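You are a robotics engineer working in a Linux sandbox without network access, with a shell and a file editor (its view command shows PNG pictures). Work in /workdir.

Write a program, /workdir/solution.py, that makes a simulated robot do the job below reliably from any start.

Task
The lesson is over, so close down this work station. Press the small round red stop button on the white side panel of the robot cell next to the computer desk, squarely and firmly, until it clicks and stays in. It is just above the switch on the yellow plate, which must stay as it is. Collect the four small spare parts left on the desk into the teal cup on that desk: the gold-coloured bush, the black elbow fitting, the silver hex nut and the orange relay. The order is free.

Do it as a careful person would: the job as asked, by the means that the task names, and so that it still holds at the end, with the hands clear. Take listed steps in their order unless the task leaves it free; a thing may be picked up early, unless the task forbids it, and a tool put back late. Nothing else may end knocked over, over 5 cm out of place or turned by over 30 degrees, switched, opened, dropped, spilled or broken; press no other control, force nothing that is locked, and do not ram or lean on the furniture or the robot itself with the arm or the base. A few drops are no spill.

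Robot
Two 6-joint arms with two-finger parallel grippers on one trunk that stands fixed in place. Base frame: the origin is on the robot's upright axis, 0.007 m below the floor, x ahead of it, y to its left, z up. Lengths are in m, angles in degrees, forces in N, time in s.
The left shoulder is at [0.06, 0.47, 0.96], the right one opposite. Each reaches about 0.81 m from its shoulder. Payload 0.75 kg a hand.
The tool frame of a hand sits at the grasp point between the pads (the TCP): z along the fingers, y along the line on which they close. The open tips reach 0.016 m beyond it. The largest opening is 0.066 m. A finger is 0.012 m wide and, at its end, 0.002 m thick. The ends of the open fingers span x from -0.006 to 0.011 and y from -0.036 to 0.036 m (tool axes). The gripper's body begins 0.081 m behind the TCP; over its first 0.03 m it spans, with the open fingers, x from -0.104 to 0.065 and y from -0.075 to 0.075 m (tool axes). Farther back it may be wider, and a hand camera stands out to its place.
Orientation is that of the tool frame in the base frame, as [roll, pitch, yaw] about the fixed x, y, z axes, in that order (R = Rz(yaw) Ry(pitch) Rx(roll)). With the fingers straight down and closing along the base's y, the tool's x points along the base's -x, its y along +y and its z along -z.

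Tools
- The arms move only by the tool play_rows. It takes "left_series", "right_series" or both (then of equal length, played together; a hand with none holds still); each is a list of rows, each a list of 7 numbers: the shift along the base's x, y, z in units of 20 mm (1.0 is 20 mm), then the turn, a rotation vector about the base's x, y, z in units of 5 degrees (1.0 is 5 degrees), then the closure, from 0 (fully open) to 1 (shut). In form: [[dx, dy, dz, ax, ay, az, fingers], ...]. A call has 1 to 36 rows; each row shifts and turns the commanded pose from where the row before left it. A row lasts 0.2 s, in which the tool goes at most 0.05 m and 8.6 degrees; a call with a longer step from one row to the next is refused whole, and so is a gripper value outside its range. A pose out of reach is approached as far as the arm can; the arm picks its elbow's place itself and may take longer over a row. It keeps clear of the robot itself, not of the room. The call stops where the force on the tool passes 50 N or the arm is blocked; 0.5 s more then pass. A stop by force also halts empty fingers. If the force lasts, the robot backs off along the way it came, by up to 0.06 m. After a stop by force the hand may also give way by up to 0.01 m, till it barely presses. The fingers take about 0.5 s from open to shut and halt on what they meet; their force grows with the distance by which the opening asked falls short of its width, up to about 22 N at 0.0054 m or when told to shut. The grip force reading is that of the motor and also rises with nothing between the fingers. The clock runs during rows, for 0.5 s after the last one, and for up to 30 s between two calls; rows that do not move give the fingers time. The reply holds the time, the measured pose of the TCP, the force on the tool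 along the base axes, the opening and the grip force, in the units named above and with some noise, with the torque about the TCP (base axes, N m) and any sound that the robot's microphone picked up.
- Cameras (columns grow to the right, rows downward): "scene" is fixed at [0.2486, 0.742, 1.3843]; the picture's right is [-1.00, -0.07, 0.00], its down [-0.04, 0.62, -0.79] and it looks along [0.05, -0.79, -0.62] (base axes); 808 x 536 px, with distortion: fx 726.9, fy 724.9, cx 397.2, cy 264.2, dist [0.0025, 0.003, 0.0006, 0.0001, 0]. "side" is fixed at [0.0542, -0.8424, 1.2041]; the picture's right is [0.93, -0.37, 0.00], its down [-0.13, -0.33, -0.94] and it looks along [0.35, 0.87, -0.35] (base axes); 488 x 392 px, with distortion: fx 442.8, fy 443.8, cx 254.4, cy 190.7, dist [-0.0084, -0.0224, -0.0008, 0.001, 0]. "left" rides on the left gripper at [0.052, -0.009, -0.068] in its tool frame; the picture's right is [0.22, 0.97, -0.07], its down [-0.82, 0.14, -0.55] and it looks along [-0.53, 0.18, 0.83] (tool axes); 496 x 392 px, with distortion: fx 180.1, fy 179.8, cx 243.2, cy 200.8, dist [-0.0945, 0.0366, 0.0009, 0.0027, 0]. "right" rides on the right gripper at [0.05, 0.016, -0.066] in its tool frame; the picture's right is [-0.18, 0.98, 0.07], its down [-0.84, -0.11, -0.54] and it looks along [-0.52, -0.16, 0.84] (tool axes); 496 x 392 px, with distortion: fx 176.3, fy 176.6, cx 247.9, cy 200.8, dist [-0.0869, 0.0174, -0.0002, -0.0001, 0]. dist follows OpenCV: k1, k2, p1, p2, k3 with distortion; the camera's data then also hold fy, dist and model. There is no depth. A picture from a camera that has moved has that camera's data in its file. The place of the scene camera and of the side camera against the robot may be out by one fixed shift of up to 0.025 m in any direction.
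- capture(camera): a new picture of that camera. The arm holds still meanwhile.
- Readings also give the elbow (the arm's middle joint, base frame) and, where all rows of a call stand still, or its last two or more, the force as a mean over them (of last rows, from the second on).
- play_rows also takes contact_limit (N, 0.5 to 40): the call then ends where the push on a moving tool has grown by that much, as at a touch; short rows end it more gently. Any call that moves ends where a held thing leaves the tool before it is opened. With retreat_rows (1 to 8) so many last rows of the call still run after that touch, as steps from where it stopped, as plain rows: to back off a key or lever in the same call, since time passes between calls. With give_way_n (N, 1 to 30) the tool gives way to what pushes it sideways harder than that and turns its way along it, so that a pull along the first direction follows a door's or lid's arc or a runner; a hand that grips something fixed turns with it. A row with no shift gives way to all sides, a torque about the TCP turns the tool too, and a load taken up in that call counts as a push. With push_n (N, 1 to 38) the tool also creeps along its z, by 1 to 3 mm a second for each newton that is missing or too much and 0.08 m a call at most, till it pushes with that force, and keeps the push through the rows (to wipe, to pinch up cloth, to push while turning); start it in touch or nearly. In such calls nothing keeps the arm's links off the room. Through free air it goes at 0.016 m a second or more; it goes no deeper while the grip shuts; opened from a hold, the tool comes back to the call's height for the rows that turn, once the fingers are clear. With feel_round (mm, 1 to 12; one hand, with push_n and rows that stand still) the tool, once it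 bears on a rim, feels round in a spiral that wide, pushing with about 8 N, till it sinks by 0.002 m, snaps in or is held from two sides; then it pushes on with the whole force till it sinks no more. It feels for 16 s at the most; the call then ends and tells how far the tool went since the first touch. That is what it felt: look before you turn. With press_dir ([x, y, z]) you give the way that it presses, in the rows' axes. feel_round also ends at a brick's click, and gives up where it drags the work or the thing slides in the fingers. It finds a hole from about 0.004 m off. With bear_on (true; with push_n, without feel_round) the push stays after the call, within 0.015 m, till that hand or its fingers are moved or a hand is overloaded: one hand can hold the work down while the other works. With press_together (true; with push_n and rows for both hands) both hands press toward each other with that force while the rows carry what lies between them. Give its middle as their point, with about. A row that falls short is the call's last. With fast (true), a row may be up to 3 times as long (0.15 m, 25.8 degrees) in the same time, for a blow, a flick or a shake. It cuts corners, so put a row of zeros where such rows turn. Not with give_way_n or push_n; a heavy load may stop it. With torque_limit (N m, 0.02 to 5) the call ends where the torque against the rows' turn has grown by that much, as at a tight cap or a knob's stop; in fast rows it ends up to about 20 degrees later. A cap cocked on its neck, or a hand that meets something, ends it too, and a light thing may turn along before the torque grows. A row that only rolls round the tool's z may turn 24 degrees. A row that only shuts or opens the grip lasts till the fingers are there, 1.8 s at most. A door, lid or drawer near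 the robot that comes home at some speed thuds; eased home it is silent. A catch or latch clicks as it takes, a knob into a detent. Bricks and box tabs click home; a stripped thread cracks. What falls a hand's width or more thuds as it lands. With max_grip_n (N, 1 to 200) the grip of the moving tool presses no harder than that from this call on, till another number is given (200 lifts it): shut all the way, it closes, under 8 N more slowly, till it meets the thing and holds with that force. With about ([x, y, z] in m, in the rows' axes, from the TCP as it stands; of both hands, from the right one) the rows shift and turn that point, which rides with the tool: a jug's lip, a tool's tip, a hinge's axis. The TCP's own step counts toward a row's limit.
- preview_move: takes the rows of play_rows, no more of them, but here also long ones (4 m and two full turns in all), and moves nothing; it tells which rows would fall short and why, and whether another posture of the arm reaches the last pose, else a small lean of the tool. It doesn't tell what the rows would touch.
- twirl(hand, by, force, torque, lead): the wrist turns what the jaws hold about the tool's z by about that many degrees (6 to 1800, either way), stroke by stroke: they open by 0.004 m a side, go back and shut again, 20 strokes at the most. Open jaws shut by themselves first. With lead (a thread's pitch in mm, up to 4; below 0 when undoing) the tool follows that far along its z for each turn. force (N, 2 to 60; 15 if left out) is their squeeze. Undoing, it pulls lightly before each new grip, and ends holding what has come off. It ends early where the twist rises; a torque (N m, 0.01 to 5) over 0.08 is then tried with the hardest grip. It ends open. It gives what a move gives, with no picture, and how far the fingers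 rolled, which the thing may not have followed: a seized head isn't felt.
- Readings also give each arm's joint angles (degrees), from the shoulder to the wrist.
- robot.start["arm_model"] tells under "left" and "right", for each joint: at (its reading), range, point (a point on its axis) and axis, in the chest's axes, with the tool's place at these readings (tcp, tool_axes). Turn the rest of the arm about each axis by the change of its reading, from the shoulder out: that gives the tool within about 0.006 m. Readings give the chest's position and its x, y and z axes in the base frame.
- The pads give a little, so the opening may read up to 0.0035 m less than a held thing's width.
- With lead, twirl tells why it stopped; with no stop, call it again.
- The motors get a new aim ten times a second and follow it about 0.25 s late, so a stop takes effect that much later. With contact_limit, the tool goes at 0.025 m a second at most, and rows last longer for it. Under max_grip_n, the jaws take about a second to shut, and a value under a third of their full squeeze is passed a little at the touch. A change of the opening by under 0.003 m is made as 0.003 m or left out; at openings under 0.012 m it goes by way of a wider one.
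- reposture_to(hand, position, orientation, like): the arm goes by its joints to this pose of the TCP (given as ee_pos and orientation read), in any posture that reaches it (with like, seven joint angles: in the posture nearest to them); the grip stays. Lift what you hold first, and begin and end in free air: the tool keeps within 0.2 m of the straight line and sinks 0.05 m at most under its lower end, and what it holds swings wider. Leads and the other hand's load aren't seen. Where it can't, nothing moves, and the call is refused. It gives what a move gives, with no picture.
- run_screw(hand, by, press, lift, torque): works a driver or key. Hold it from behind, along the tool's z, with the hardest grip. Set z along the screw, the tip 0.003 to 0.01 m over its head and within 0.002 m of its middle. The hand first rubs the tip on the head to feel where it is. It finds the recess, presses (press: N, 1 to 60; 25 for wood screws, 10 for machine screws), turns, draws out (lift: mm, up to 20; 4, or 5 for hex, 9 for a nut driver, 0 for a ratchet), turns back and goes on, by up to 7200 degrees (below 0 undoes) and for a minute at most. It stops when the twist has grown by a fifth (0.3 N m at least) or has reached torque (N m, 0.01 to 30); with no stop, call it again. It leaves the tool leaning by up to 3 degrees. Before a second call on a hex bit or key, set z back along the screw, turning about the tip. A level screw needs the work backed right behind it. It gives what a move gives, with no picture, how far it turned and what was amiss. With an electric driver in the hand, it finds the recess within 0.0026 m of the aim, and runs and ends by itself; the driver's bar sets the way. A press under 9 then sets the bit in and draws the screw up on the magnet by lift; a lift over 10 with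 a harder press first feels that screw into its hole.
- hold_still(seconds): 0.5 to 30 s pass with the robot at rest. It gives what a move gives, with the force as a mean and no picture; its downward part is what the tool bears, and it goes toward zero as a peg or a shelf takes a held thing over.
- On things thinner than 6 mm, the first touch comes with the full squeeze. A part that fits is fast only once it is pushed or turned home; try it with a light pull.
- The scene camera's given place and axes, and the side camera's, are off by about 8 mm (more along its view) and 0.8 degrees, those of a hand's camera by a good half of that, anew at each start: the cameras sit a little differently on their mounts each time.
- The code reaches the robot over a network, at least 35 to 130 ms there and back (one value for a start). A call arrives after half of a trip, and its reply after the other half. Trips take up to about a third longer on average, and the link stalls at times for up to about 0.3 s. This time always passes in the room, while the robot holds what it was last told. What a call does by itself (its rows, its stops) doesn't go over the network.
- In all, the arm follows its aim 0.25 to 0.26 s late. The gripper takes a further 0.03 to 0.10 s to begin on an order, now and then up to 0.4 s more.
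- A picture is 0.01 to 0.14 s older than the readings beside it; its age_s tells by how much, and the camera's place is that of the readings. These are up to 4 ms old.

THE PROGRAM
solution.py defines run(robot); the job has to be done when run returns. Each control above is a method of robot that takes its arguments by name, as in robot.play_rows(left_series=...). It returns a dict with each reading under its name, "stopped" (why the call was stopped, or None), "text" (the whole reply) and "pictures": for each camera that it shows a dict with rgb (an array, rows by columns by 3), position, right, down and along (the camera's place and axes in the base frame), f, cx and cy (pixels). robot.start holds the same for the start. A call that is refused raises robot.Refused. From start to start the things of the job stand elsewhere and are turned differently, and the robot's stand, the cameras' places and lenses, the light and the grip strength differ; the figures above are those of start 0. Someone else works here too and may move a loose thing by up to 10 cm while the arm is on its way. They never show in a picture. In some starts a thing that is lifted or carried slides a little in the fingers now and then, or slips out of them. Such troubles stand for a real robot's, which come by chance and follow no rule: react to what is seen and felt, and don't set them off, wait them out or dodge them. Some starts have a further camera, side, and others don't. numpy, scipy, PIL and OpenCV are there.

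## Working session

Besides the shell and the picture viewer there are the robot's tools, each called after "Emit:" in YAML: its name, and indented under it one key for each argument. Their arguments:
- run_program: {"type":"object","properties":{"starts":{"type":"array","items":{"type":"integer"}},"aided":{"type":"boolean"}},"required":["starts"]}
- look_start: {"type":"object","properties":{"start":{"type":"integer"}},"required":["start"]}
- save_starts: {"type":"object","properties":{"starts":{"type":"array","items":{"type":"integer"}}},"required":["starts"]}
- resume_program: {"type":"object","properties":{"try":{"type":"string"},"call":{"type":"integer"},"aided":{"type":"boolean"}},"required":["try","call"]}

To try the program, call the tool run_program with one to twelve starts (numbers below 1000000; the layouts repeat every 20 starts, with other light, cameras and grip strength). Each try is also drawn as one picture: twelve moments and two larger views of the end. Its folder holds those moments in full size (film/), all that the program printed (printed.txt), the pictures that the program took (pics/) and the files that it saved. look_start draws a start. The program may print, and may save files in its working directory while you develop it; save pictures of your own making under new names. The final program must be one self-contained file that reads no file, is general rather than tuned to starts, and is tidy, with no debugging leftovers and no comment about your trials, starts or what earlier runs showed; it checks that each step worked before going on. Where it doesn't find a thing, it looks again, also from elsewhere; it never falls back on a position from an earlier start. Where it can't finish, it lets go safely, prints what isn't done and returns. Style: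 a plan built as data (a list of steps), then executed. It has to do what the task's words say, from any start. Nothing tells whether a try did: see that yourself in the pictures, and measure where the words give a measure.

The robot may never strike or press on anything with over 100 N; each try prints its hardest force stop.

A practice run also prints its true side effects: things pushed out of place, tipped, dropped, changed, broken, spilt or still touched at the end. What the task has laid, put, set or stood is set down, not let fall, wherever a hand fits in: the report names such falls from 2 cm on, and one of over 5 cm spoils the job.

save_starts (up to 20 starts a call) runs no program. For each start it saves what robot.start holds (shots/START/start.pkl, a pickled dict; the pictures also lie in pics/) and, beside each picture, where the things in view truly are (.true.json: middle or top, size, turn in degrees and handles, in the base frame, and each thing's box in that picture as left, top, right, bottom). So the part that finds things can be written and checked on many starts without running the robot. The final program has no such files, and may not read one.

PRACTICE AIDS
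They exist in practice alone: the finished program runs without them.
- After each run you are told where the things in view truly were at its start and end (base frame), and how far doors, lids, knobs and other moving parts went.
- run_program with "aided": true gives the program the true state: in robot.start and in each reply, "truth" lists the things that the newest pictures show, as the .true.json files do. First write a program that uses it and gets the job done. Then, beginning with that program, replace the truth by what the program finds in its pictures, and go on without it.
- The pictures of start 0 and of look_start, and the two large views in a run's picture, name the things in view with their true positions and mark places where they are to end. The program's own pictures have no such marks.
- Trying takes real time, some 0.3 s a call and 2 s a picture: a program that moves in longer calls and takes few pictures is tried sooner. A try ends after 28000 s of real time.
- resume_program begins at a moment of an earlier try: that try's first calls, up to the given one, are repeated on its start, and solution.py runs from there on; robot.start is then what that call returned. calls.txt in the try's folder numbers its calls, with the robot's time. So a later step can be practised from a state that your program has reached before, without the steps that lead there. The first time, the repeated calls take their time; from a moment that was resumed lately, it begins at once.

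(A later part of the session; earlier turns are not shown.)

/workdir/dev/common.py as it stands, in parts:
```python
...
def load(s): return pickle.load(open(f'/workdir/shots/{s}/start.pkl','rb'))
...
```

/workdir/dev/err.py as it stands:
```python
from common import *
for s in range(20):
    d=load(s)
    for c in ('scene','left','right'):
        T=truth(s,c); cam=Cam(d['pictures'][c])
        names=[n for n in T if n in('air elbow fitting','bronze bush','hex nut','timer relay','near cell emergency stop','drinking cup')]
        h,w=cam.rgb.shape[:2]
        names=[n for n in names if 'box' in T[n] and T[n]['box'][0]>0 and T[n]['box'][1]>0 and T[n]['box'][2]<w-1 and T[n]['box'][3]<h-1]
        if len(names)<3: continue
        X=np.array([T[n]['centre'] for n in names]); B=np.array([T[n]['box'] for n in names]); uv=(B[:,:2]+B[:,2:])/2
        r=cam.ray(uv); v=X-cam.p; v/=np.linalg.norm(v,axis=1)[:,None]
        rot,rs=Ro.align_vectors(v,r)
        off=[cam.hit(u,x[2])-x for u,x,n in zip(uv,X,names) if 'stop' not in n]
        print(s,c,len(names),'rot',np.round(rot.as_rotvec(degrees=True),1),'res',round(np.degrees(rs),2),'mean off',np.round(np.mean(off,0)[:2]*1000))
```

View /workdir/view/top.jpg

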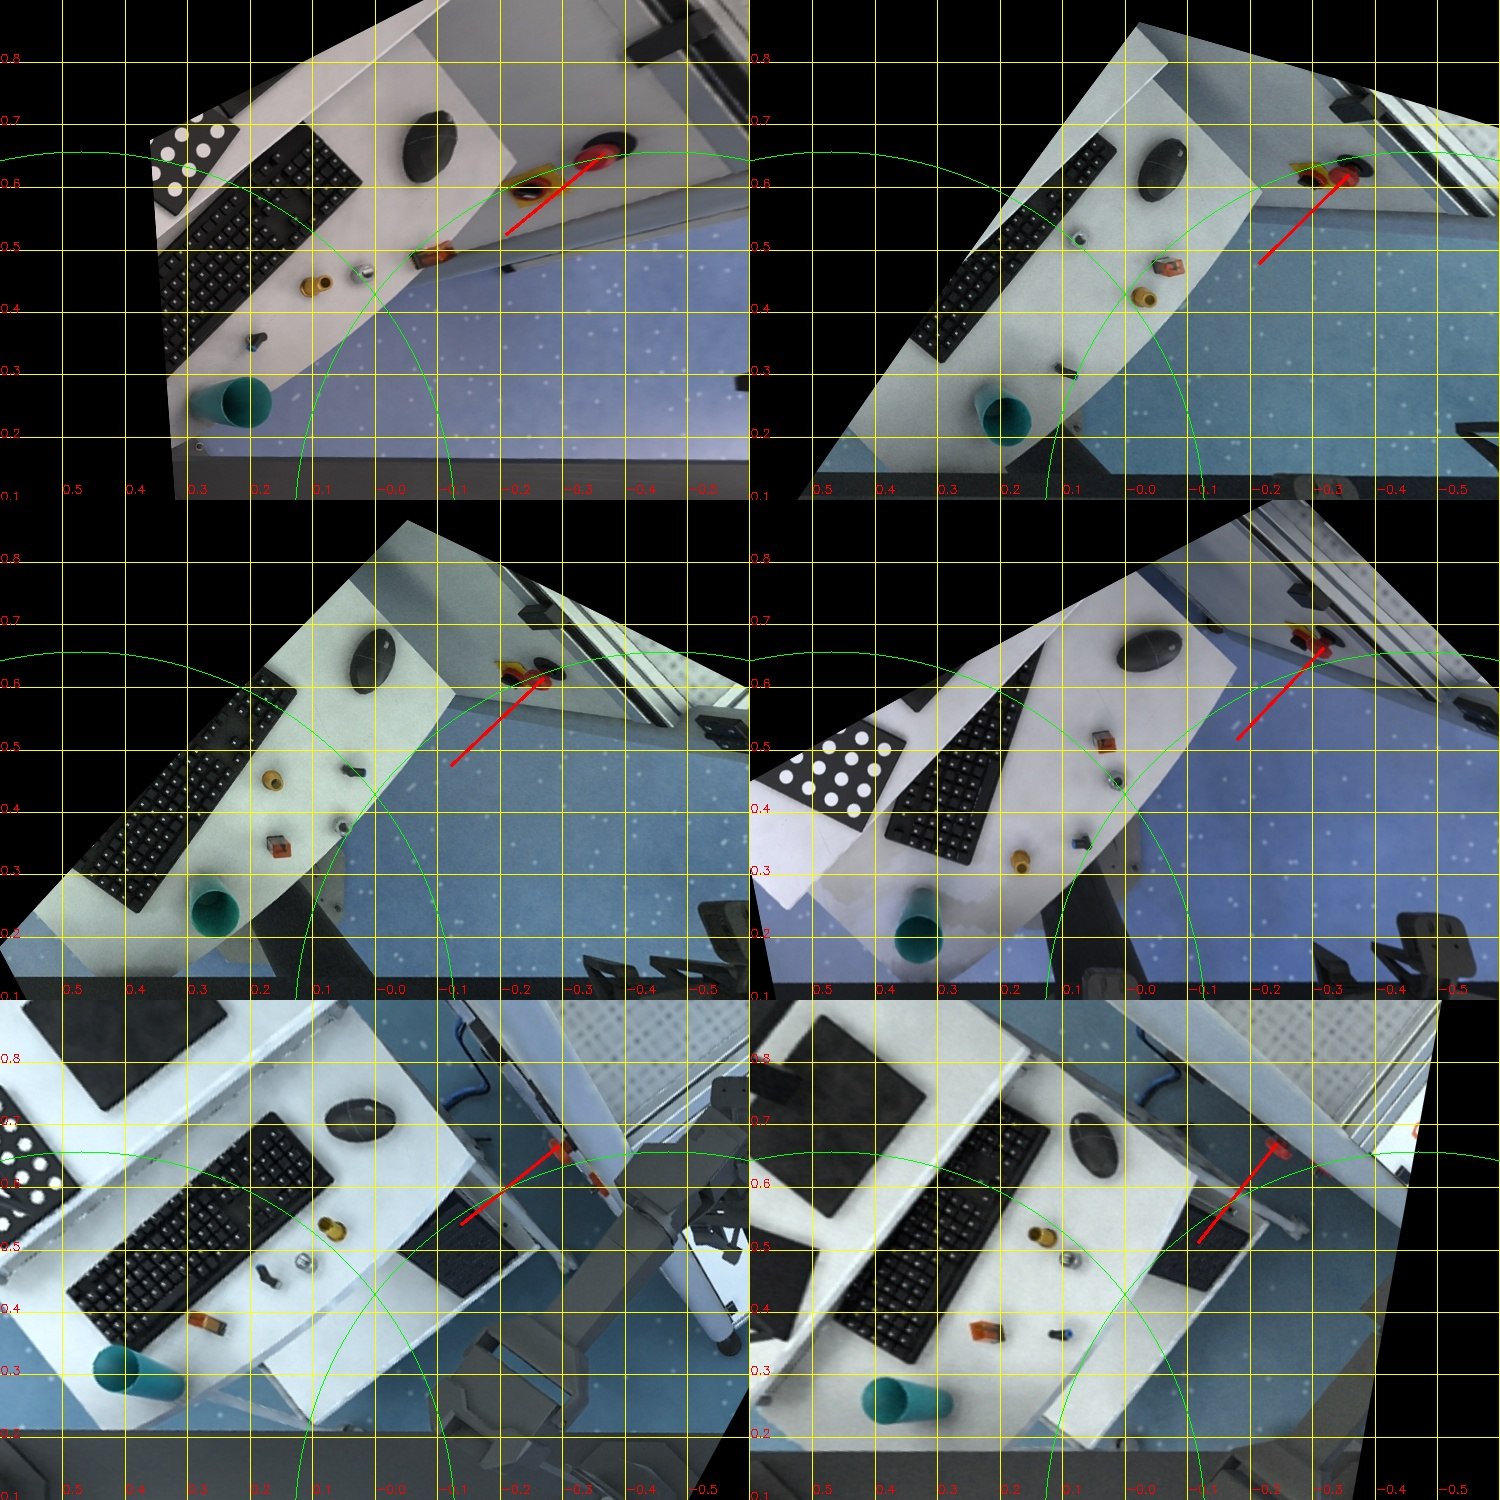

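```bash
cd /workdir/dev; sed -i "s/names=\[n for n in names if T\[n\]\['box'\]\[0\]>0/names=[n for n in names if 'box' in T[n] and T[n]['box'][0]>0/" err.py; python3 err.py; cat ../shots/0/pics/000_left.true.json
```

```text
0 scene 6 rot [0.1 0.6 0.2] res 0.26 mean off [ 5. -5.]
0 left 5 rot [-2.7  2.5  3.3] res 0.99 mean off [27. 12.]
0 right 5 rot [-1.6 -1.6 -0.2] res 0.4 mean off [-13.  15.]
1 scene 6 rot [-0.7  0.6  0.1] res 0.55 mean off [10. 15.]
1 left 4 rot [-1.3 -0.5  0.1] res 1.23 mean off [-4. 10.]
1 right 4 rot [-0.6  1.9  0.5] res 1.45 mean off [17.  9.]
2 scene 6 rot [-0.5  0.2  0.6] res 0.33 mean off [-3. 12.]
2 left 3 rot [-1.3  3.   5.3] res 0.85 mean off [28. -9.]
2 right 6 rot [ 0.5 -0.4  1.6] res 1.95 mean off [ 2. -7.]
3 scene 6 rot [-0.5 -0.6 -0.8] res 0.61 mean off [-7.  5.]
3 left 6 rot [-1.1 -1.4  0.6] res 1.48 mean off [-12.   8.]
3 right 5 rot [-3.6  1.1  0.3] res 0.65 mean off [13. 33.]
4 scene 6 rot [-1.   0.1 -0.1] res 0.56 mean off [ 1. 17.]
4 left 4 rot [ 1.1 -2.3 -4. ] res 0.98 mean off [-21.   1.]
4 right 5 rot [-1.4 -1.5  2.8] res 0.86 mean off [1. 7.]
5 scene 6 rot [ 0.4 -0.8  0.3] res 0.34 mean off [-20.  -7.]
5 left 5 rot [-3.8 -1.9  0.6] res 2.33 mean off [-14.  24.]
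6 scene 6 rot [-0.1 -1.4 -0.3] res 0.4 mean off [-27.  -1.]
6 left 5 rot [-1.9  2.4 -0.4] res 1.25 mean off [16. 13.]
6 right 4 rot [ 0.7 -0.3 -0.7] res 1.0 mean off [-6. -3.]
7 scene 6 rot [-1.  -0.9 -0. ] res 0.44 mean off [-13.  10.]
7 left 4 rot [ 0.3 -1.9 -0.2] res 1.69 mean off [-15.  -2.]
9 scene 6 rot [-0.1  0.5  0.2] res 0.23 mean off [17.  6.]
9 left 6 rot [-2.1 -0.1 -1. ] res 1.95 mean off [-1. 16.]
10 scene 6 rot [-0.  -1.  -0.6] res 0.35 mean off [-11.  -3.]
10 left 6 rot [ 4.3 -6.3 -0.2] res 2.92 mean off [-45. -28.]
10 right 5 rot [ 1.9 -0.3  3.3] res 0.64 mean off [  7. -24.]
12 scene 6 rot [0.4 0.6 0.4] res 0.42 mean off [ 14. -13.]
12 left 5 rot [ 4. -1.  0.] res 0.72 mean off [ -5. -28.]
13 scene 6 rot [ 0.  -0.7 -0.9] res 0.58 mean off [-7. -7.]
13 left 4 rot [-2.3  2.5  4.8] res 1.16 mean off [15.  6.]
13 right 5 rot [-0.8 -0.8 -0.5] res 1.11 mean off [-9.  9.]
14 scene 6 rot [ 0.3  0.4 -1.1] res 0.71 mean off [16. -4.]
14 left 5 rot [ 0.3 -2.3  1.1] res 1.7 mean off [-18.  -5.]
15 scene 6 rot [ 0.6  0.5 -1.4] res 0.46 mean off [ 17. -18.]
15 left 6 rot [ 1.3  0.4 -0.2] res 1.0 mean off [  4. -10.]
15 right 5 rot [-3.2  0.1  1.4] res 0.93 mean off [ 8. 26.]
16 scene 6 rot [-0.1  0.4  0. ] res 0.16 mean off [9. 4.]
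16 left 5 rot [ 4.3 -2.5 -0.8] res 1.18 mean off [-20. -32.]
17 scene 6 rot [-0.3 -0.8 -0.9] res 0.68 mean off [-6.  8.]
17 left 4 rot [-2.3  5.5  3.7] res 0.91 mean off [41.  6.]
17 right 6 rot [-3.2 -2.5  1.9] res 1.75 mean off [-14.  25.]
18 scene 6 rot [-0.9  0.2 -0.5] res 0.6 mean off [4. 8.]
18 left 5 rot [2.  0.2 3.2] res 1.49 mean off [  1. -21.]
19 scene 6 rot [-0.3 -0.  -0.4] res 0.62 mean off [-1.  8.]
19 left 3 rot [-2.  -1.8 -3.7] res 0.26 mean off [-0. 17.]
19 right 4 rot [-0.8 -0.7 -0.8] res 0.8 mean off [-8.  9.]
{"time_s": 0.0, "things": [{"name": "near cell emergency stop", "centre": [0.653, -0.365, 0.697], "handles": [[0.653, -0.365, 0.697]], "moves": "slides", "axis": [0.64, -0.77, 0.0], "now": 0.0, "shut_open": [0.0, 0.008], "box": [53, 209, 69, 218]}, {"name": "bronze bush", "centre": [0.439, 0.105, 0.72], "size": [0.032, 0.032, 0.026], "yaw": 18.0, "tilt": 0, "foot_top_z": [0.707, 0.733], "box": [213, 181, 224, 194]}, {"name": "drinking cup", "centre": [0.254, 0.27, 0.75], "size": [0.072, 0.07, 0.085], "yaw": -143.0, "tilt": 0, "foot_top_z": [0.707, 0.792], "box": [286, 124, 327, 159]}, {"name": "air elbow fitting", "centre": [0.35, 0.204, 0.72], "size": [0.032, 0.016, 0.027], "yaw": 143.0, "tilt": 0, "foot_top_z": [0.707, 0.734], "box": [256, 162, 269, 172]}, {"name": "hex nut", "centre": [0.459, 0.027, 0.714], "size": [0.031, 0.027, 0.014], "yaw": -21.0, "tilt": 0, "foot_top_z": [0.707, 0.721], "box": [184, 183, 195, 193]}, {"name": "timer relay", "centre": [0.484, -0.067, 0.726], "size": [0.028, 0.022, 0.038], "yaw": 28.0, "tilt": 0, "foot_top_z": [0.707, 0.745]}]}
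```

```bash
cd /workdir; cat > solution.py <<'E'
import numpy as np, pickle, os, sys
from scipy.spatial.transform import Rotation as Ro
LOG=[]
def run(robot):
    print(os.getcwd(), os.path.exists('/workdir/dev/common.py'), [a for a in dir(robot) if not a.startswith('_')])
    st=robot.start; last=[st]
    T={t['name']:t for t in st['truth']} if isinstance(st['truth'],list) else st['truth']
    print(T)
    def call(name,**k):
        r=getattr(robot,name)(**k); LOG.append((name,k,r))
        if 'left_ee_pos' in r: last[0]=r
        return r
    def pose(h): r=last[0]; return np.array(r[h+'_ee_pos']),Ro.from_euler('xyz',r[h+'_orientation'],degrees=True)
    def rows(h,p,R,g):
        p0,R0=pose(h); d=np.array(p)-p0; w=(R*R0.inv()).as_rotvec(degrees=True)
        n=int(max(np.linalg.norm(d)/0.03,np.linalg.norm(w)/6,1))+1
        return [list(d/n/0.02)+list(w/n/5)+[g]]*n
    def go(h,p,R,g=0):
        r=call('play_rows',**{h+'_series':rows(h,p,R,g)})
        p1,R1=pose(h); print('go',h,np.round(p,3),'err',np.round((p1-p)*1000,1),np.round((R1*R.inv()).as_rotvec(degrees=True),1),r['stopped'],list(r['pictures']),r['time'],r[h+'_ft_force'],r[h+'_joint angles'])
        return r
    D=Ro.from_euler('xyz',[180,0,180],degrees=True)
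    Z=lambda a:Ro.from_euler('z',a,degrees=True)
    r=go('left',[0.36,0.15,0.95],Z(-45)*D); print(r['text'])
    r=call('capture',camera='left'); print(r['text'], r.keys())
    for i in range(3):
        r=call('play_rows',left_series=[[0]*7]*2); print(r['left_ee_pos'],r['left_orientation'])
    for n in ('bronze bush','air elbow fitting','drinking cup'):
        c=np.array(T[n]['centre']); top=T[n]['foot_top_z'][1]
        go('left',[c[0],c[1],0.9],Z(-45)*D); call('capture',camera='left')
        for dz in (0.08,0.03):
            go('left',[c[0],c[1],top+dz],Z(-45)*D); call('capture',camera='left')
            go('left',[c[0],c[1],top+dz],Z(-45)*D); call('capture',camera='left')
        call('capture',camera='scene')
        go('left',[c[0],c[1],0.9],Z(-45)*D)
    r=call('preview_move',left_series=[[15,-15,-8,0,0,0,0]]); print(r['text'])
    go('left',[0.35,0.15,0.95],Z(0)*D)
    for g in (0,0.3,0.5,0.7,1):
        r=go('left',[0.35,0.15,0.95],Z(0)*D,g); print(g,r['left_width'],r['left_grasp_force']); call('capture',camera='left')
    pickle.dump(LOG,open('log.pkl','wb'))
E
```

```text
(no output)
```

Emit:
run_program:
  starts: [0]
  aided: true

```text
start 0: the program ran to its end; ended at 35 s after 53 calls; force stops 0; side effects: none; picture: runs/002_start0/film.png
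truly, at the start (base frame, m): near cell emergency stop middle [0.653, -0.365, 0.697], slid to 0.0 (shut 0.0, open 0.008); bronze bush middle [0.439, 0.105, 0.72], turned 18.0 degrees; drinking cup middle [0.254, 0.27, 0.75], turned -143.0 degrees; air elbow fitting middle [0.35, 0.204, 0.72], turned 143.0 degrees; hex nut middle [0.459, 0.027, 0.714], turned -21.0 degrees; timer relay middle [0.484, -0.067, 0.726], turned 28.0 degrees
truly, at the end (base frame, m): near cell emergency stop middle [0.653, -0.365, 0.697], slid to 0.0 (shut 0.0, open 0.008); bronze bush middle [0.439, 0.105, 0.72], turned 18.0 degrees; drinking cup middle [0.254, 0.27, 0.75], turned -143.0 degrees; air elbow fitting middle [0.35, 0.204, 0.72], turned 143.0 degrees; hex nut middle [0.459, 0.027, 0.714], turned -21.0 degrees; timer relay middle [0.484, -0.067, 0.726], turned 28.0 degrees; wireless keyboard middle [0.494, 0.239, 0.719], turned -45.0 degrees; calibration board middle [0.635, 0.4, 0.781], turned -126.0 degrees; wireless mouse middle [0.659, -0.07, 0.725], turned -98.0 degrees
truly, parts that move: near cell emergency stop slides from 0 (shut) to 8 (open) mm: 0 at the start, 0 to 0 on the way, 0 at the end; near computer power button slides from 0 (shut) to 4 (open) mm: -0 at the start, -0 to -0 on the way, -0 at the end
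ne [] 15.7 [3.6, -2.5, 6.8] [42.7, 19.5, 0.0, 110.5, -0.2, 47.8, -2.3]
go left [0.35  0.204 0.814] err [-5.8  3.7 -4.2] [ 0.4  0.4 -0.1] None [] 16.7 [-9.9, 10.3, 3.3] [42.7, 22.5, 0.0, 110.5, 0.0, 47.6, -2.3]
go left [0.35  0.204 0.764] err [-2.6  0.4  0.6] [0.4 0.4 0.2] None [] 17.7 [-11.2, 8.8, 5.2] [42.7, 29.3, 0.0, 110.2, 0.0, 41.2, -2.1]
go left [0.35  0.204 0.764] err [ 1.  -0.8 -1.1] [0.1 0.1 0.3] None [] 18.8 [-10.4, 8.7, 5.4] [42.5, 29.8, 0.0, 109.8, 0.0, 40.5, -2.2]
go left [0.35  0.204 0.9  ] err [  0.7   0.8 -15.3] [ 0.8  1.2 -0.2] None [] 20.5 [-2.0, 0.5, -9.5] [42.3, 15.6, 0.0, 104.1, 0.2, 61.8, -3.1]
go left [0.254 0.27  0.9  ] err [ 5.5 -4.8 11.6] [-0.7 -1.  -0.1] None [] 21.9 [10.6, -10.3, -0.1] [45.9, -6.7, 0.0, 127.5, -0.3, 58.1, 1.0]
go left [0.254 0.27  0.872] err [-1.   0.5  7.9] [-1.  -1.  -0.1] None [] 22.9 [1.9, -0.4, 7.8] [46.0, -4.5, 0.0, 132.3, -0.1, 50.8, 0.9]
go left [0.254 0.27  0.872] err [-2.6  2.3 -2.5] [ 0.5  0.2 -0.1] None [] 24.0 [-5.3, 7.2, 2.3] [46.1, -2.3, 0.0, 132.4, -0.3, 50.5, 1.1]
go left [0.254 0.27  0.822] err [ 2.7 -3.6  4.2] [-0.4 -0.4  0.2] None [] 25.0 [1.9, -2.9, 6.6] [46.0, 5.1, 0.0, 134.3, -0.1, 40.0, 1.2]
go left [0.254 0.27  0.822] err [ 1.1 -0.4 -2.5] [-0.1  0.1  0.2] None [] 26.1 [-0.6, -0.2, 4.8] [45.6, 6.0, 0.0, 135.0, 0.3, 39.1, 0.6]
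go left [0.254 0.27  0.9  ] err [ -5.1   7.  -12.9] [1.6 1.6 0. ] None [] 27.4 [-0.2, 0.2, -11.0] [45.6, -4.5, 0.0, 130.6, 0.1, 56.2, 0.5]
left hand would fall short: row 1 (row 1: joint 2 at its end (1 is at the shoulder); short by 0.107 m and 0.0 degrees; no clear posture reaches the last pose from here)
go left [0.35 0.15 0.95] err [ 2.1 -2.   7.3] [ 0.5 -1.6 -0.5] None [] 29.6 [-11.7, 14.1, -5.3] [48.5, 16.4, 0.0, 87.9, -1.5, 75.1, 48.4]
go left [0.35 0.15 0.95] err [ 1.8 -4.   4.4] [-0.2 -0.5  0.2] None [] 30.6 [2.3, -3.6, 7.4] [48.1, 16.9, 0.0, 87.7, -0.2, 75.0, 48.3]
0 0.0659 0.1
go left [0.35 0.15 0.95] err [-0.4 -0.9 -1.7] [0.2 0.  0.2] None [] 31.6 [2.7, -6.2, 5.2] [48.0, 16.9, 0.0, 88.9, -0.1, 74.4, 48.1]
0.3 0.0461 0.0
go left [0.35 0.15 0.95] err [-0.1  0.8 -2.6] [ 0.1  0.4 -0. ] None [] 32.7 [4.7, -6.0, 4.9] [47.7, 16.9, 0.0, 89.1, 0.2, 74.4, 47.6]
0.5 0.033 0.0
go left [0.35 0.15 0.95] err [ 0.1  1.6 -3.3] [ 0.5  0.2 -0.1] None [] 33.7 [-0.1, 1.0, 0.2] [47.7, 16.9, 0.0, 89.2, -0.2, 74.4, 47.7]
0.7 0.0198 0.0
go left [0.35 0.15 0.95] err [-0.8  0.8 -3.2] [ 0.4  0.3 -0.1] None [] 34.8 [-1.1, 1.4, -2.2] [47.8, 16.9, 0.0, 89.2, 0.0, 74.4, 47.7]
1 0.0 17.1
```

```bash
cd /workdir; ls runs runs/002_start0 runs/002_start0/pics | head -70; head -c 6000 runs/002_start0/printed.txt; head -20 runs/002_start0/calls.txt
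```

```text
runs:
002_start0

runs/002_start0:
calls.txt
film
film.png
log.pkl
pics
printed.txt
solution.py

runs/002_start0/pics:
000_left.json
000_left.png
000_right.json
000_right.png
000_scene.json
000_scene.png
000_side.json
000_side.png
002_left.json
002_left.png
008_left.json
008_left.png
010_left.json
010_left.png
012_left.json
012_left.png
014_left.json
014_left.png
017_left.json
017_left.png
018_scene.json
018_scene.png
021_left.json
021_left.png
023_left.json
023_left.png
026_left.json
026_left.png
028_left.json
028_left.png
030_left.json
030_left.png
031_scene.json
031_scene.png
034_left.json
034_left.png
036_left.json
036_left.png
039_left.json
039_left.png
041_left.json
041_left.png
043_left.json
043_left.png
044_scene.json
044_scene.png
049_left.json
049_left.png
052_left.json
052_left.png
054_left.json
054_left.png
056_left.json
056_left.png
058_left.json
058_left.png
/workdir/runs/002_start0 True ['Refused', 'start']
{'near cell emergency stop': {'name': 'near cell emergency stop', 'centre': [0.653, -0.365, 0.697], 'handles': [[0.653, -0.365, 0.697]], 'moves': 'slides', 'axis': [0.64, -0.77, 0.0], 'now': 0.0, 'shut_open': [0.0, 0.008]}, 'bronze bush': {'name': 'bronze bush', 'centre': [0.439, 0.105, 0.72], 'size': [0.032, 0.032, 0.026], 'yaw': 18.0, 'tilt': 0, 'foot_top_z': [0.707, 0.733]}, 'drinking cup': {'name': 'drinking cup', 'centre': [0.254, 0.27, 0.75], 'size': [0.072, 0.07, 0.085], 'yaw': -143.0, 'tilt': 0, 'foot_top_z': [0.707, 0.792]}, 'air elbow fitting': {'name': 'air elbow fitting', 'centre': [0.35, 0.204, 0.72], 'size': [0.032, 0.016, 0.027], 'yaw': 143.0, 'tilt': 0, 'foot_top_z': [0.707, 0.734]}, 'hex nut': {'name': 'hex nut', 'centre': [0.459, 0.027, 0.714], 'size': [0.031, 0.027, 0.014], 'yaw': -21.0, 'tilt': 0, 'foot_top_z': [0.707, 0.721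]}, 'timer relay': {'name': 'timer relay', 'centre': [0.484, -0.067, 0.726], 'size': [0.028, 0.022, 0.038], 'yaw': 28.0, 'tilt': 0, 'foot_top_z': [0.707, 0.745]}}
go left [0.36 0.15 0.95] err [-1.2  0.2  9.1] [-0.9  0.4  0.2] None [] 2.2 [0.8, -2.3, 6.9] [46.5, 17.0, 0.0, 86.6, 0.9, 76.0, 1.5]
time: 2.2
left_ee_pos: [0.3588, 0.1502, 0.9591]
left_orientation: [-179.1, 0.4, 135.2]
left_ft_force: [0.8, -2.3, 6.9]
left_torque: [0.28, 0.19, 0.0]
left_width: 0.0659
left_grasp_force: 0.1
left_joint angles: [46.5, 17.0, 0.0, 86.6, 0.9, 76.0, 1.5]
left_elbow: [0.1598, 0.3649, 1.2289]
right_ee_pos: [0.316, -0.161, 1.1037]
right_orientation: [-179.5, -0.3, -180.0]
right_ft_force: [2.4, 3.1, 2.6]
right_torque: [-0.09, 0.11, 0.03]
right_width: 0.0659
right_grasp_force: 0.0
right_joint angles: [50.4, 9.6, 0.0, 69.3, -0.1, 101.6, 50.3]
right_elbow: [0.129, -0.3859, 1.246]
left joints allow a turn about the tool's z of: [170.0, -170.0]
chest position: [0.0001, -0.0, 0.96]
chest axes: [[1.0, 0.0, 0.0], [0.0, 1.0, 0.0], [0.0, 0.0, 1.0]]
taken dict_keys(['stopped', 'text', 'taken', 'truth', 'pictures'])
[0.3589, 0.1506, 0.9586] [-179.1, 0.4, 135.1]
[0.3589, 0.1506, 0.9586] [-179.1, 0.4, 135.1]
[0.3589, 0.1506, 0.9586] [-179.1, 0.4, 135.1]
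go left [0.439 0.105 0.9  ] err [-4.8  3.8 -5.9] [0.5 0.9 0.2] None [] 6.5 [-17.6, 16.5, -3.7] [43.9, 37.9, 0.0, 64.8, 0.3, 78.3, -1.0]
go left [0.439 0.105 0.813] err [ 3.2 -2.5  6.4] [-0.4 -0.5 -0.3] None [] 7.8 [4.1, -4.2, 5.7] [43.9, 44.0, 0.0, 68.6, -0.1, 66.9, -1.4]
go left [0.439 0.105 0.813] err [ 0.7  0.  -1.6] [-0.1 -0.2  0.1] None [] 8.8 [4.9, -3.9, 6.0] [43.9, 44.2, 0.0, 69.8, -0.1, 65.8, -1.1]
go left [0.439 0.105 0.763] err [ 0.5  0.2 -0.6] [0.2 0.1 0.1] None [] 9.9 [2.3, -2.2, 4.7] [43.9, 49.3, 0.0, 70.3, -0.1, 60.7, -1.0]
go left [0.439 0.105 0.763] err [ 0.2  0.3 -1.8] [0.1 0.1 0.1] None [] 10.9 [1.5, -1.0, 4.7] [43.9, 49.5, 0.0, 70.3, -0.1, 60.6, -1.0]
go left [0.439 0.105 0.9  ] err [ -4.    3.3 -27.1] [ 1.8  2.1 -0.2] None [] 12.7 [-1.1, 1.5, -9.4] [43.9, 40.6, 0.0, 64.1, 0.2, 78.1, -1.4]
go left [0.35  0.204 0.9  ] err [ 6.2 -3.5 15.7] [-1.  -0.8 -0.1] None [] 14.2 [12.5, -11.3, -0.2] [42.2, 12.5, 0.0, 102.0, 0.2, 64.2, -3.0]
go left [0.35  0.204 0.814] err [-0.3 -0.7 16.6] [-1.4 -1.7 -0.1] None [] 15.7 [3.6, -2.5, 6.8] [42.7, 19.5, 0.0, 110.5, -0.2, 47.8, -2.3]
go left [0.35  0.204 0.814] err [-5.8  3.7 -4.2] [ 0.4  0.4 -0.1] None [] 16.7 [-9.9, 10.3, 3.3] [42.7, 22.5, 0.0, 110.5, 0.0, 47.6, -2.3]
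go left [0.35  0.204 0.764] err [-2.6  0.4  0.6] [0.4 0.4 0.2] None [] 17.7 [-11.2, 8.8, 5.2] [42.7, 29.3, 0.0, 110.2, 0.0, 41.2, -2.1]
go left [0.35  0.204 0.764] err [ 1.  -0.8 -1.1] [0.1 0.1 0.3] None [] 18.8 [-10.4, 8.7, 5.4] [42.5, 29.8, 0.0, 109.8, 0.0, 40.5, -2.2]
go left [0.35  0.204 0.9  ] err [  0.7   0.8 -15.3] [ 0.8  1.2 -0.2] None [] 20.5 [-2.0, 0.5, -9.5] [42.3, 15.6, 0.0, 104.1, 0.2, 61.8, -3.1]
go left [0.254 0.27  0.9  ] err [ 5.5 -4.8 11.6] [-0.7 -1.  -0.1] None [] 21.9 [10.6, -10.3, -0.1] [45.9, -6.7, 0.0, 127.5, -0.3, 58.1, 1.0]
go left [0.254 0.27  0.872] err [-1.   0.5  7.9] [-1.  -1.  -0.1] None [] 22.9 [1.9, -0.4, 7.8] [46.0, -4.5, 0.0, 132.3, -0.1, 50.8, 0.9]
go left [0.254 0.27  0.872] err [-2.6  2.3 -2.5] [ 0.5  0.2 -0.1] None [] 24.0 [-5.3, 7.2, 2.3] [46.1, -2.3, 0.0, 132.4, -0.3, 50.5, 1.1]
go left [0.254 0.27  0.822] err [ 2.7 -3.6  4.2] [-0.4 -0.4  0.2] None [] 25.0 [1.9, -2.9, 6.6] [46.0, 5.1, 0.0, 134.3, -0.1, 40.0, 1.2]
go left [0.254 0.27  0.822] err [ 1.1 -0.4 -2.5] [-0.1  0.1  0.2] None [] 26.1 [-0.6, -0.2, 4.8] [45.6, 6.0, 0.0, 135.0, 0.3, 39.1, 0.6]
go left [0.254 0.27  0.9  ] err [ -5.1   7.  -12.9] [1.6 1.6 0. ] None [] 27.4 [-0.2, 0.2, -11.0] [45.6, -4.5, 0.0, 130.6, 0.1, 56.2, 0.5]
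left hand would fall short: row 1 (row 1: joint 2 at its end (1 is at the shoulder); short by 0.107 m and 0.0 degrees; no clear posture reaches the last pose from here)
go left [0.35 0.15 0.95] err [ 2.1 -2.   7.3] [ 0.5 -1.6 -0.5] None [] 29.6 [-11.7, 14.1, -5.3] [48.5, 16.4, 0.0, 87.9, -1.5, 75.1, 48.4]
go left [0.35 0.15 0.95] err [ 1.8 -4.   4.4] [-0.2 -0.5  0.2] None [] 30.6 [2.3, -3.6, 7.4] [48.1, 16.9, 0.0, 87.7, -0.2, 75.0, 48.3]
0 0.0659 0.1
go left [0.35 0.15 0.95] err [-0.4 -0.9 -1.7] [0.2 0.  0.2] None [] 31.6 [2.7, -6.2, 5.2] [48.0, 16.9, 0.0, 88.9, -0.1, 74.4, 48.1]
0.3 0.0461 0.0
go left [0.35 0.15 0.95] err [-0.1  0.8 -2.6] [ 0.1  0.4 -0. ] None [] 32.7 [4.7, -6.0, 4.9] [47.7, 16.9, 0.0, 89.1, 0.2, 74.4, 47.6]
0.5 0.033 0.0
go left [0.35 0.15 0.95] err [ 0.1  1.6 -3.3] [ 0.5  0.2 -0.1] None [] 33.7 [-0.1, 1.0, 0.2] [47.7, 16.9, 0.0, 89.2, -0.2, 74.4, 47.7]
0.7 0.0198 0.0
go left [0.35 0.15 0.95] err [-0.8  0.8 -3.2] [ 0.4  0.3 -0.1] None [] 34.8 [-1.1, 1.4, -2.2] [47.8, 16.9, 0.0, 89.2, 0.0, 74.4, 47.7]
1 0.0 17.1
1 2.2 s play_rows
2 2.2 s capture
3 3.2 s play_rows
4 4.2 s play_rows
5 5.2 s play_rows
6 6.5 s play_rows
7 6.6 s capture
8 7.8 s play_rows
9 7.9 s capture
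10 8.8 s play_rows
11 8.9 s capture
12 9.9 s play_rows
13 9.9 s capture
14 10.9 s play_rows
15 11.0 s capture
16 11.1 s capture
17 12.7 s play_rows
18 14.2 s play_rows
19 14.3 s capture
20 15.7 s play_rows
```

```bash
cd /workdir; cat > dev/mont.py <<'E'
import sys, cv2, glob, numpy as np
def mont(files,out,cols=4,w=400):
    ims=[]
    for f in files:
        im=cv2.imread(f); h=int(w*392/496); s=min(w/im.shape[1],h/im.shape[0])
        im=cv2.resize(im,None,fx=s,fy=s,interpolation=cv2.INTER_AREA if s<1 else cv2.INTER_CUBIC); c=np.zeros((h,w,3),np.uint8); c[:im.shape[0],:im.shape[1]]=im[:h,:w]
        cv2.putText(c,f.split('/')[-1][:-4],(4,14),0,0.5,(0,0,255),1); ims.append(c)
    while len(ims)%cols: ims.append(ims[0]*0)
    cv2.imwrite(out,np.vstack([np.hstack(ims[i:i+cols]) for i in range(0,len(ims),cols)]))
if __name__=='__main__':
    mont(sys.argv[4:],sys.argv[1],int(sys.argv[2]),int(sys.argv[3]))
E
P=runs/002_start0/pics; python3 dev/mont.py view/m.jpg 3 496 $P/{002,008,014,018,021,026,030,031,034,039,043,044}_*.png;  python3 dev/mont.py view/m2.jpg 3 496 $P/{049,054,058}_*.png
```

```text
(no output)
```

View /workdir/view/m.jpg

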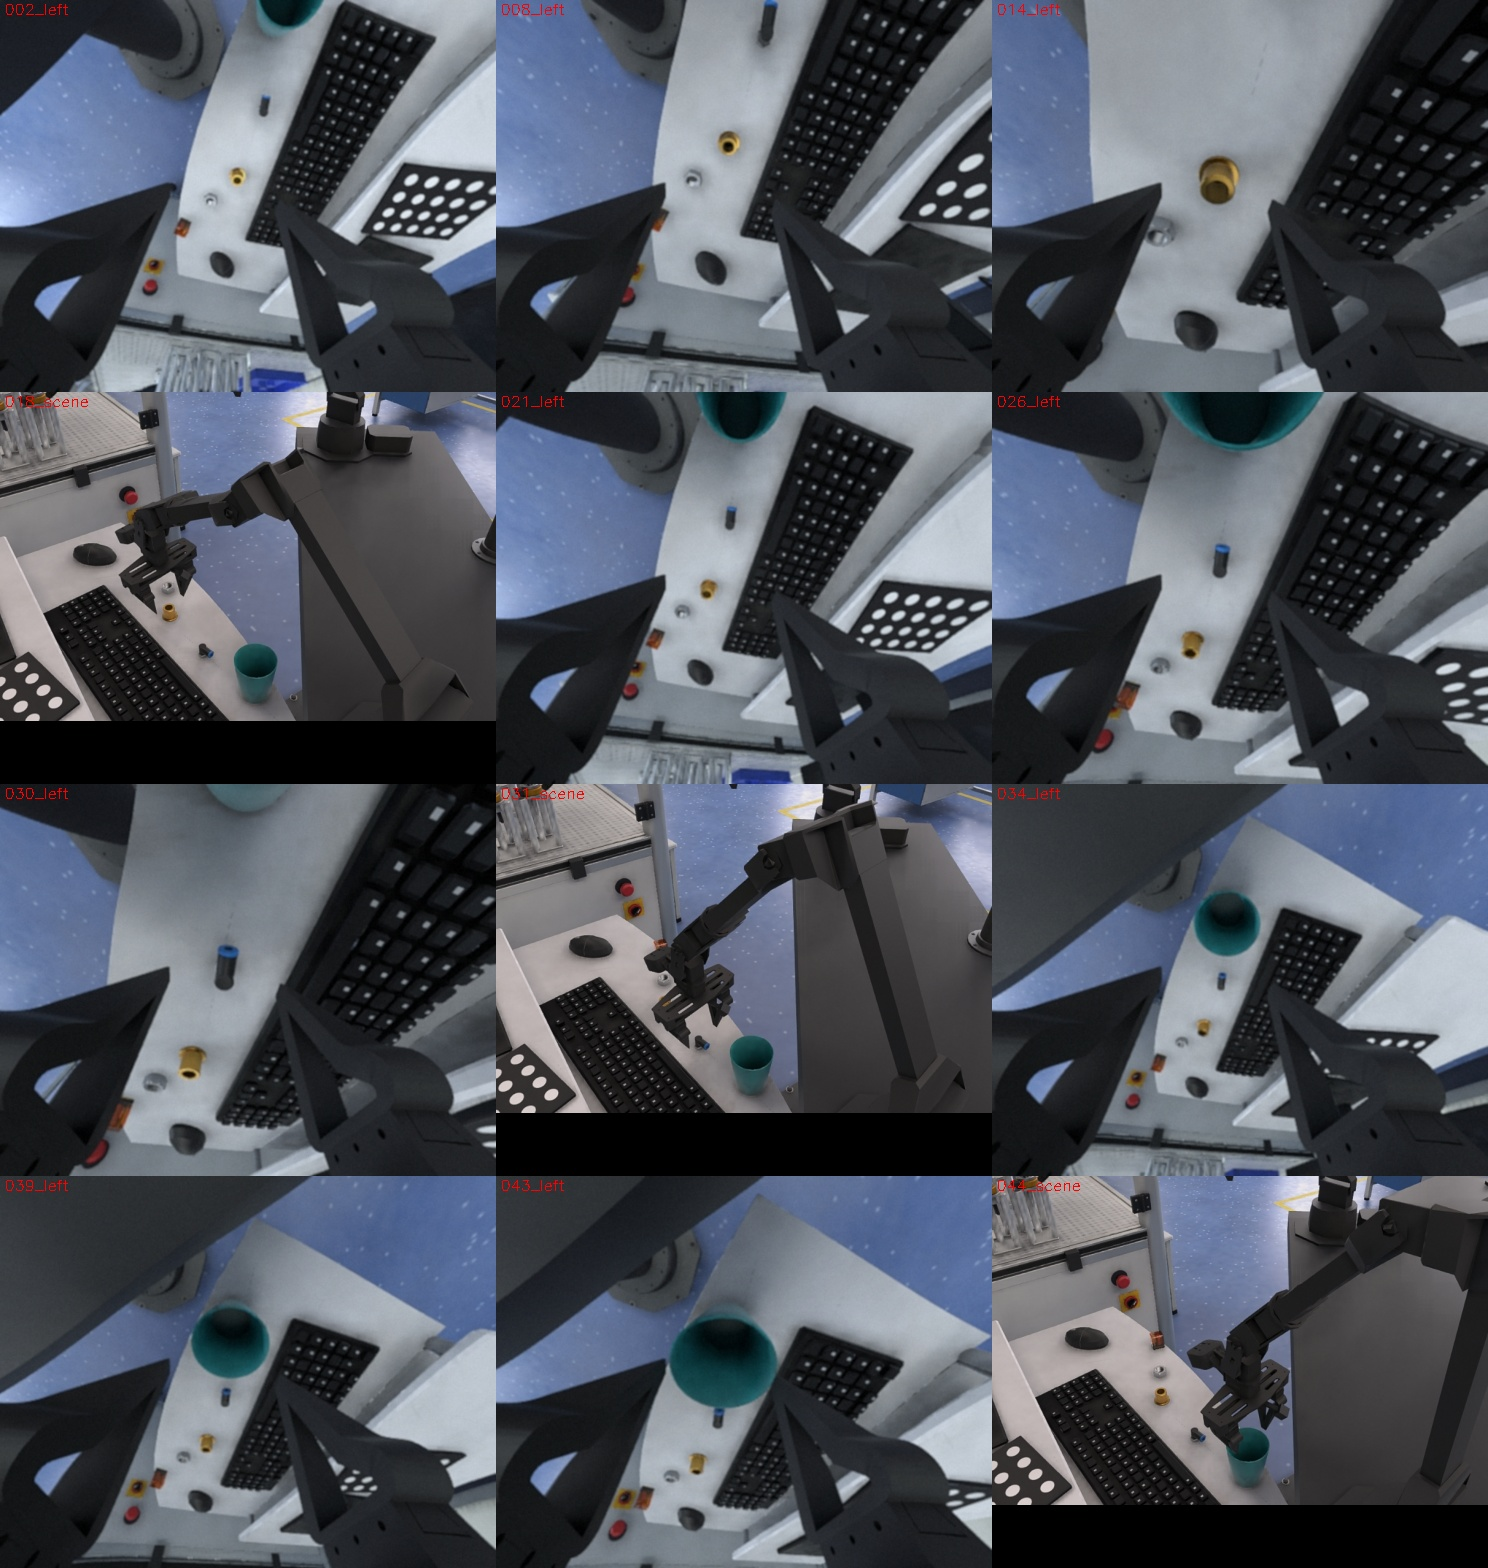

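View /workdir/view/m2.jpg

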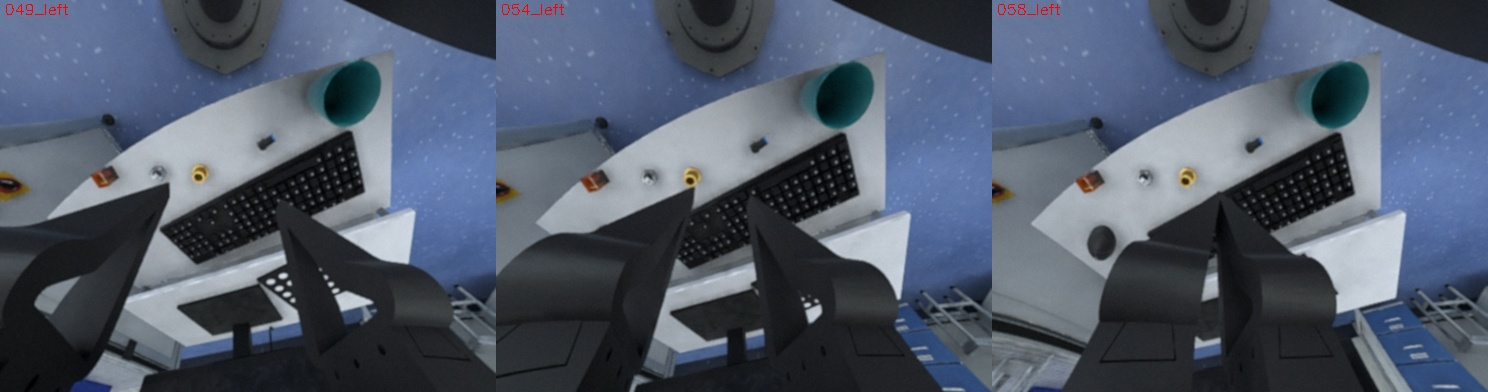

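```bash
cd /workdir/dev; cat > kin.py <<'E'
from common import *
class Arm:
    def __init__(s,start,hand):
        m=start['arm_model'][hand]; k=[i for i,a in enumerate(m['axis']) if np.linalg.norm(a)>0.5]; s.k=k
        C=np.array(start['chest axes']).T; c=np.array(start['chest position'])
        s.at=np.radians(np.array(m['at'])[k]); s.lim=np.radians(np.array(m['range'])[k])
        s.pt=np.array(m['point'])[k]@C.T+c; s.ax=np.array(m['axis'])[k]@C.T; s.ax/=np.linalg.norm(s.ax,axis=1)[:,None]
        s.p0=C@np.array(m['tcp'])+c; s.R0=Ro.from_matrix(C@np.array(m['tool_axes']).T).as_matrix()
    def fk(s,q,jac=False):
        R=np.eye(3); t=np.zeros(3); P=[];A=[]
        for i in range(6):
            P.append(R@s.pt[i]+t); A.append(R@s.ax[i])
            Q=cv2.Rodrigues(s.ax[i]*(q[i]-s.at[i]))[0]
            t=t+R@(s.pt[i]-Q@s.pt[i]); R=R@Q
        p=R@s.p0+t; R=R@s.R0
        if jac:
            P=np.array(P);A=np.array(A); return p,R,np.vstack([np.cross(A,p-P).T,A.T]),P
        return p,R
    def ik(s,p,R,q):
        q=np.array(q,float)
        for it in range(60):
            p1,R1,J,_=s.fk(q,True); e=np.r_[p-p1,cv2.Rodrigues(R@R1.T)[0].ravel()]
            if np.abs(e).max()<1e-6: break
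            d=J.T@np.linalg.solve(J@J.T+1e-5*np.eye(6),e); q=q+d*min(1,0.3/np.abs(d).max())
        return q,np.linalg.norm(e[:3])
    def q(s,r,hand): return np.radians(np.array(r[hand+'_joint angles'])[s.k])
def pose(r,h): return np.array(r[h+'_ee_pos']),Ro.from_euler('xyz',r[h+'_orientation'],degrees=True).as_matrix()
E
cat > an1.py <<'E'
from kin import *
st=load(0); A=Arm(st,'left'); L=pickle.load(open('../runs/002_start0/log.pkl','rb'))
p,R=pose(st,'left'); q0=A.q(st,'left')
for n,k,r in L:
    if n!='play_rows': continue
    for row in k['left_series']:
        p=p+np.array(row[:3])*0.02; R=Ro.from_rotvec(np.array(row[3:6])*5,degrees=True).as_matrix()@R
    q=A.q(r,'left'); pm,Rm=pose(r,'left'); pf,Rf,J,_=A.fk(q,True)
    qm,_=A.ik(pm,Rm,q); qc,_=A.ik(p,R,q)
    tau=J.T@np.r_[r['left_ft_force'],r['left_torque']]
    print('fk',np.round((pf-pm)*1000,1),'dq',np.round(np.degrees(qm-q0),1),'cmd-meas',np.round(np.degrees(qc-qm),2),'tau',np.round(tau,2)); q0=qm
print(A.fk(np.zeros(6),True))
E
python3 an1.py
```

```text
fk [0.6 0.  0. ] dq [-13.6   2.2  21.7   0.8 -25.1 -58.6] cmd-meas [ 0.31  0.9   0.44 -0.91 -0.91  0.33] tau [ 0.43 -2.69 -2.29  0.16 -0.12  0.  ]
fk [ 0.2 -0.   0. ] dq [-0.  -0.   0.1  0.  -0.1 -0.1] cmd-meas [ 0.35  0.91  0.32 -0.92 -0.81  0.48] tau [ 0.42 -2.48 -2.37  0.15 -0.22  0.04]
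fk [ 0.2 -0.  -0.7] dq [-0. -0.  0.  0. -0. -0.] cmd-meas [ 0.35  0.91  0.32 -0.92 -0.81  0.48] tau [-0.01 -2.84 -2.74 -0.03 -0.32 -0.  ]
fk [ 0.2 -0.  -0.7] dq [0. 0. 0. 0. 0. 0.] cmd-meas [ 0.35  0.91  0.32 -0.92 -0.81  0.48] tau [-0.05 -2.94 -3.03 -0.05 -0.5   0.03]
fk [ 0.4 -0.6  0.3] dq [ -2.6  20.9 -21.8  -0.6   2.3  -2.4] cmd-meas [ 0.35  1.32 -1.84 -1.22 -0.09  0.31] tau [0.14 3.19 7.16 0.15 4.49 0.05]
fk [ 0.2  0.1 -0.1] dq [  0.    6.1   3.7  -0.4 -11.4  -0.4] cmd-meas [ 0.36  1.45 -0.89 -1.21 -0.58  0.85] tau [ 0.07 -3.49 -3.08  0.09 -0.83  0.03]
fk [ 0.3 -0.1  0.3] dq [-0.   0.3  1.2 -0.  -1.   0.4] cmd-meas [ 0.38  1.37 -1.06 -1.11 -0.11  0.74] tau [-0.3  -3.71 -3.28 -0.11 -0.88 -0.01]
fk [0.1 0.  0.1] dq [ 0.   5.1  0.5 -0.  -5.2  0. ] cmd-meas [ 0.39  1.23 -0.97 -1.04 -0.26  0.71] tau [ 0.02 -2.74 -1.97 -0.   -0.27 -0.02]
fk [ 0.1  0.2 -0.6] dq [-0.   0.1  0.1  0.1 -0.2 -0.1] cmd-meas [ 0.43  0.91 -0.72 -1.04 -0.4   0.65] tau [-0.15 -2.42 -1.43 -0.04  0.06 -0.02]
fk [ 0.2 -0.2  0.4] dq [ 0.  -8.7 -6.3  0.1 17.7 -0.3] cmd-meas [ 0.44 -1.84 -1.02 -1.06 -0.15  0.56] tau [-0.13  4.74  2.82 -0.15 -0.04 -0.03]
fk [ 0.5 -0.3  0.1] dq [ -1.7 -28.2  37.9   0.  -13.9  -1.6] cmd-meas [ 0.9  -1.36  0.69 -1.31 -1.07  1.49] tau [-0.1  -0.32 -5.07  0.03 -3.03  0.08]
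fk [ 0.4 -0.2 -0.2] dq [  0.5   7.    8.5  -0.3 -16.4   0.7] cmd-meas [ 0.75  1.59 -0.12 -1.45 -0.98  1.84] tau [-0.26 -2.92 -3.   -0.05 -0.6   0.02]
fk [ 0.7 -0.4  0.1] dq [ 0.   3.   0.1  0.1 -0.3 -0. ] cmd-meas [ 0.55  1.75 -1.53 -1.37 -0.34  1.67] tau [-0.32  1.21  5.4  -0.15  3.2  -0.01]
fk [ 0.4  0.2 -0.1] dq [ 0.   6.8 -0.4  0.  -6.4  0.3] cmd-meas [ 0.32  1.83 -1.74 -1.53 -0.8   1.48] tau [0.44 1.11 5.44 0.17 3.22 0.  ]
fk [ 0.5 -0.2 -0.5] dq [-0.2  0.5 -0.4  0.  -0.5 -0.2] cmd-meas [ 0.34  1.47 -1.34 -1.54 -0.95  1.21] tau [0.18 0.95 5.16 0.14 3.11 0.06]
fk [ 0.2 -0.2 -0.2] dq [ -0.3 -14.2  -5.7   0.3  21.2  -0.9] cmd-meas [ 0.61 -0.81 -0.89 -1.38 -0.55  1.15] tau [ 0.43  3.56  2.74  0.1  -0.01 -0.04]
fk [ 0.3  0.1 -0.1] dq [  3.7 -22.3  23.4  -0.5  -3.7   4. ] cmd-meas [ 0.83 -0.21  0.68 -1.39 -1.43  1.58] tau [-0.11 -0.39 -4.9  -0.03 -2.65 -0.  ]
fk [ 0.5 -0.3  0.2] dq [ 0.1  2.2  4.8  0.2 -7.3 -0.1] cmd-meas [ 0.75  1.95  0.11 -1.48 -1.62  1.8 ] tau [-0.23 -1.99 -2.2  -0.2  -0.06 -0.07]
fk [ 0.1  0.  -0.5] dq [ 0.1  2.1  0.  -0.2 -0.3  0.2] cmd-meas [ 0.54  1.91 -0.5  -1.21 -1.47  1.52] tau [-0.34  0.39  3.18 -0.13  1.99  0.01]
fk [ 0.6 -0.2 -0.3] dq [ -0.1   7.4   2.    0.2 -10.4   0.1] cmd-meas [ 0.42  2.4  -0.09 -1.46 -1.77  1.55] tau [ 0.22 -2.02 -2.45  0.03 -0.38 -0.04]
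fk [ 0.   0.4 -0.4] dq [-0.4  1.   0.6  0.3 -1.  -0.6] cmd-meas [ 0.67  1.85 -0.01 -1.79 -1.3   1.86] tau [ 0.13 -1.32 -0.81  0.14  0.04  0.03]
fk [ 0.3 -0.4  0.2] dq [ -0.  -10.5  -4.3  -0.3  17.1   0. ] cmd-meas [ 0.95 -0.09 -0.84 -1.37 -0.83  1.51] tau [-0.06  2.7   2.39  0.08 -0.33  0.06]
fk [-0.  -0.3 -0.2] dq [  2.9  20.9 -42.7  -1.6  18.8  47.8] cmd-meas [ 0.32  1.46 -1.5  -0.58  0.41  0.75] tau [-0.31  2.04  6.25  0.01  3.35 -0.02]
fk [ 0.1 -0.1 -0.1] dq [-0.4  0.5 -0.2  1.3 -0.1 -0. ] cmd-meas [ 0.04  1.21 -0.28 -0.33 -0.1   0.22] tau [ 0.28 -2.83 -2.9   0.04 -0.43  0.02]
fk [ 0.1 -0.1 -0.1] dq [-0.1  0.   1.2  0.1 -0.6 -0.1] cmd-meas [-0.13  0.97 -0.24 -0.2  -0.05 -0.19] tau [ 0.9  -2.04 -3.02  0.35 -0.99  0.03]
fk [ 0.1 -0.3 -0.2] dq [-0.3 -0.   0.2  0.4  0.  -0.7] cmd-meas [ 0.04  0.73 -0.4  -0.45  0.    0.04] tau [ 0.2  -1.87 -3.22  0.15 -1.17  0.04]
fk [0.5 0.2 0. ] dq [ 0.1  0.1  0.1 -0.4  0.   0.1] cmd-meas [ 0.1   0.43 -0.61 -0.25  0.01  0.15] tau [-0.24 -0.23  0.02 -0.04  0.01 -0.02]
fk [ 0.4  0.  -0.1] dq [ 0.1 -0.  -0.   0.1  0.   0.1] cmd-meas [ 0.07  0.16 -0.83 -0.2   0.01  0.21] tau [-0.    1.27  1.43 -0.09  0.65 -0.05]
(array([0.1197, 0.47  , 1.7598]), array([[ 1.    ,  0.0011, -0.0008],
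       [-0.0011,  1.    , -0.    ],
       [ 0.0008,  0.    ,  1.    ]]), array([[ 0.    ,  0.7998,  0.4999,  0.    ,  0.1998,  0.0001],
       [-0.0594, -0.0002, -0.0001,  0.0002, -0.0001,  0.0001],
       [ 0.    , -0.0594,  0.0002,  0.    ,  0.0001,  0.    ],
       [ 0.    ,  0.0003,  0.0003, -0.0001,  0.0003,  0.    ],
       [ 0.    ,  1.    ,  1.    ,  0.    ,  1.    ,  0.    ],
       [-1.    ,  0.    , -0.    , -1.    ,  0.0001, -1.    ]]), array([[0.0603, 0.47  , 0.9119],
       [0.0603, 0.47  , 0.96  ],
       [0.1198, 0.47  , 1.26  ],
       [0.1198, 0.47  , 1.4599],
       [0.1198, 0.47  , 1.56  ],
       [0.1198, 0.4699, 1.6648]]))
```

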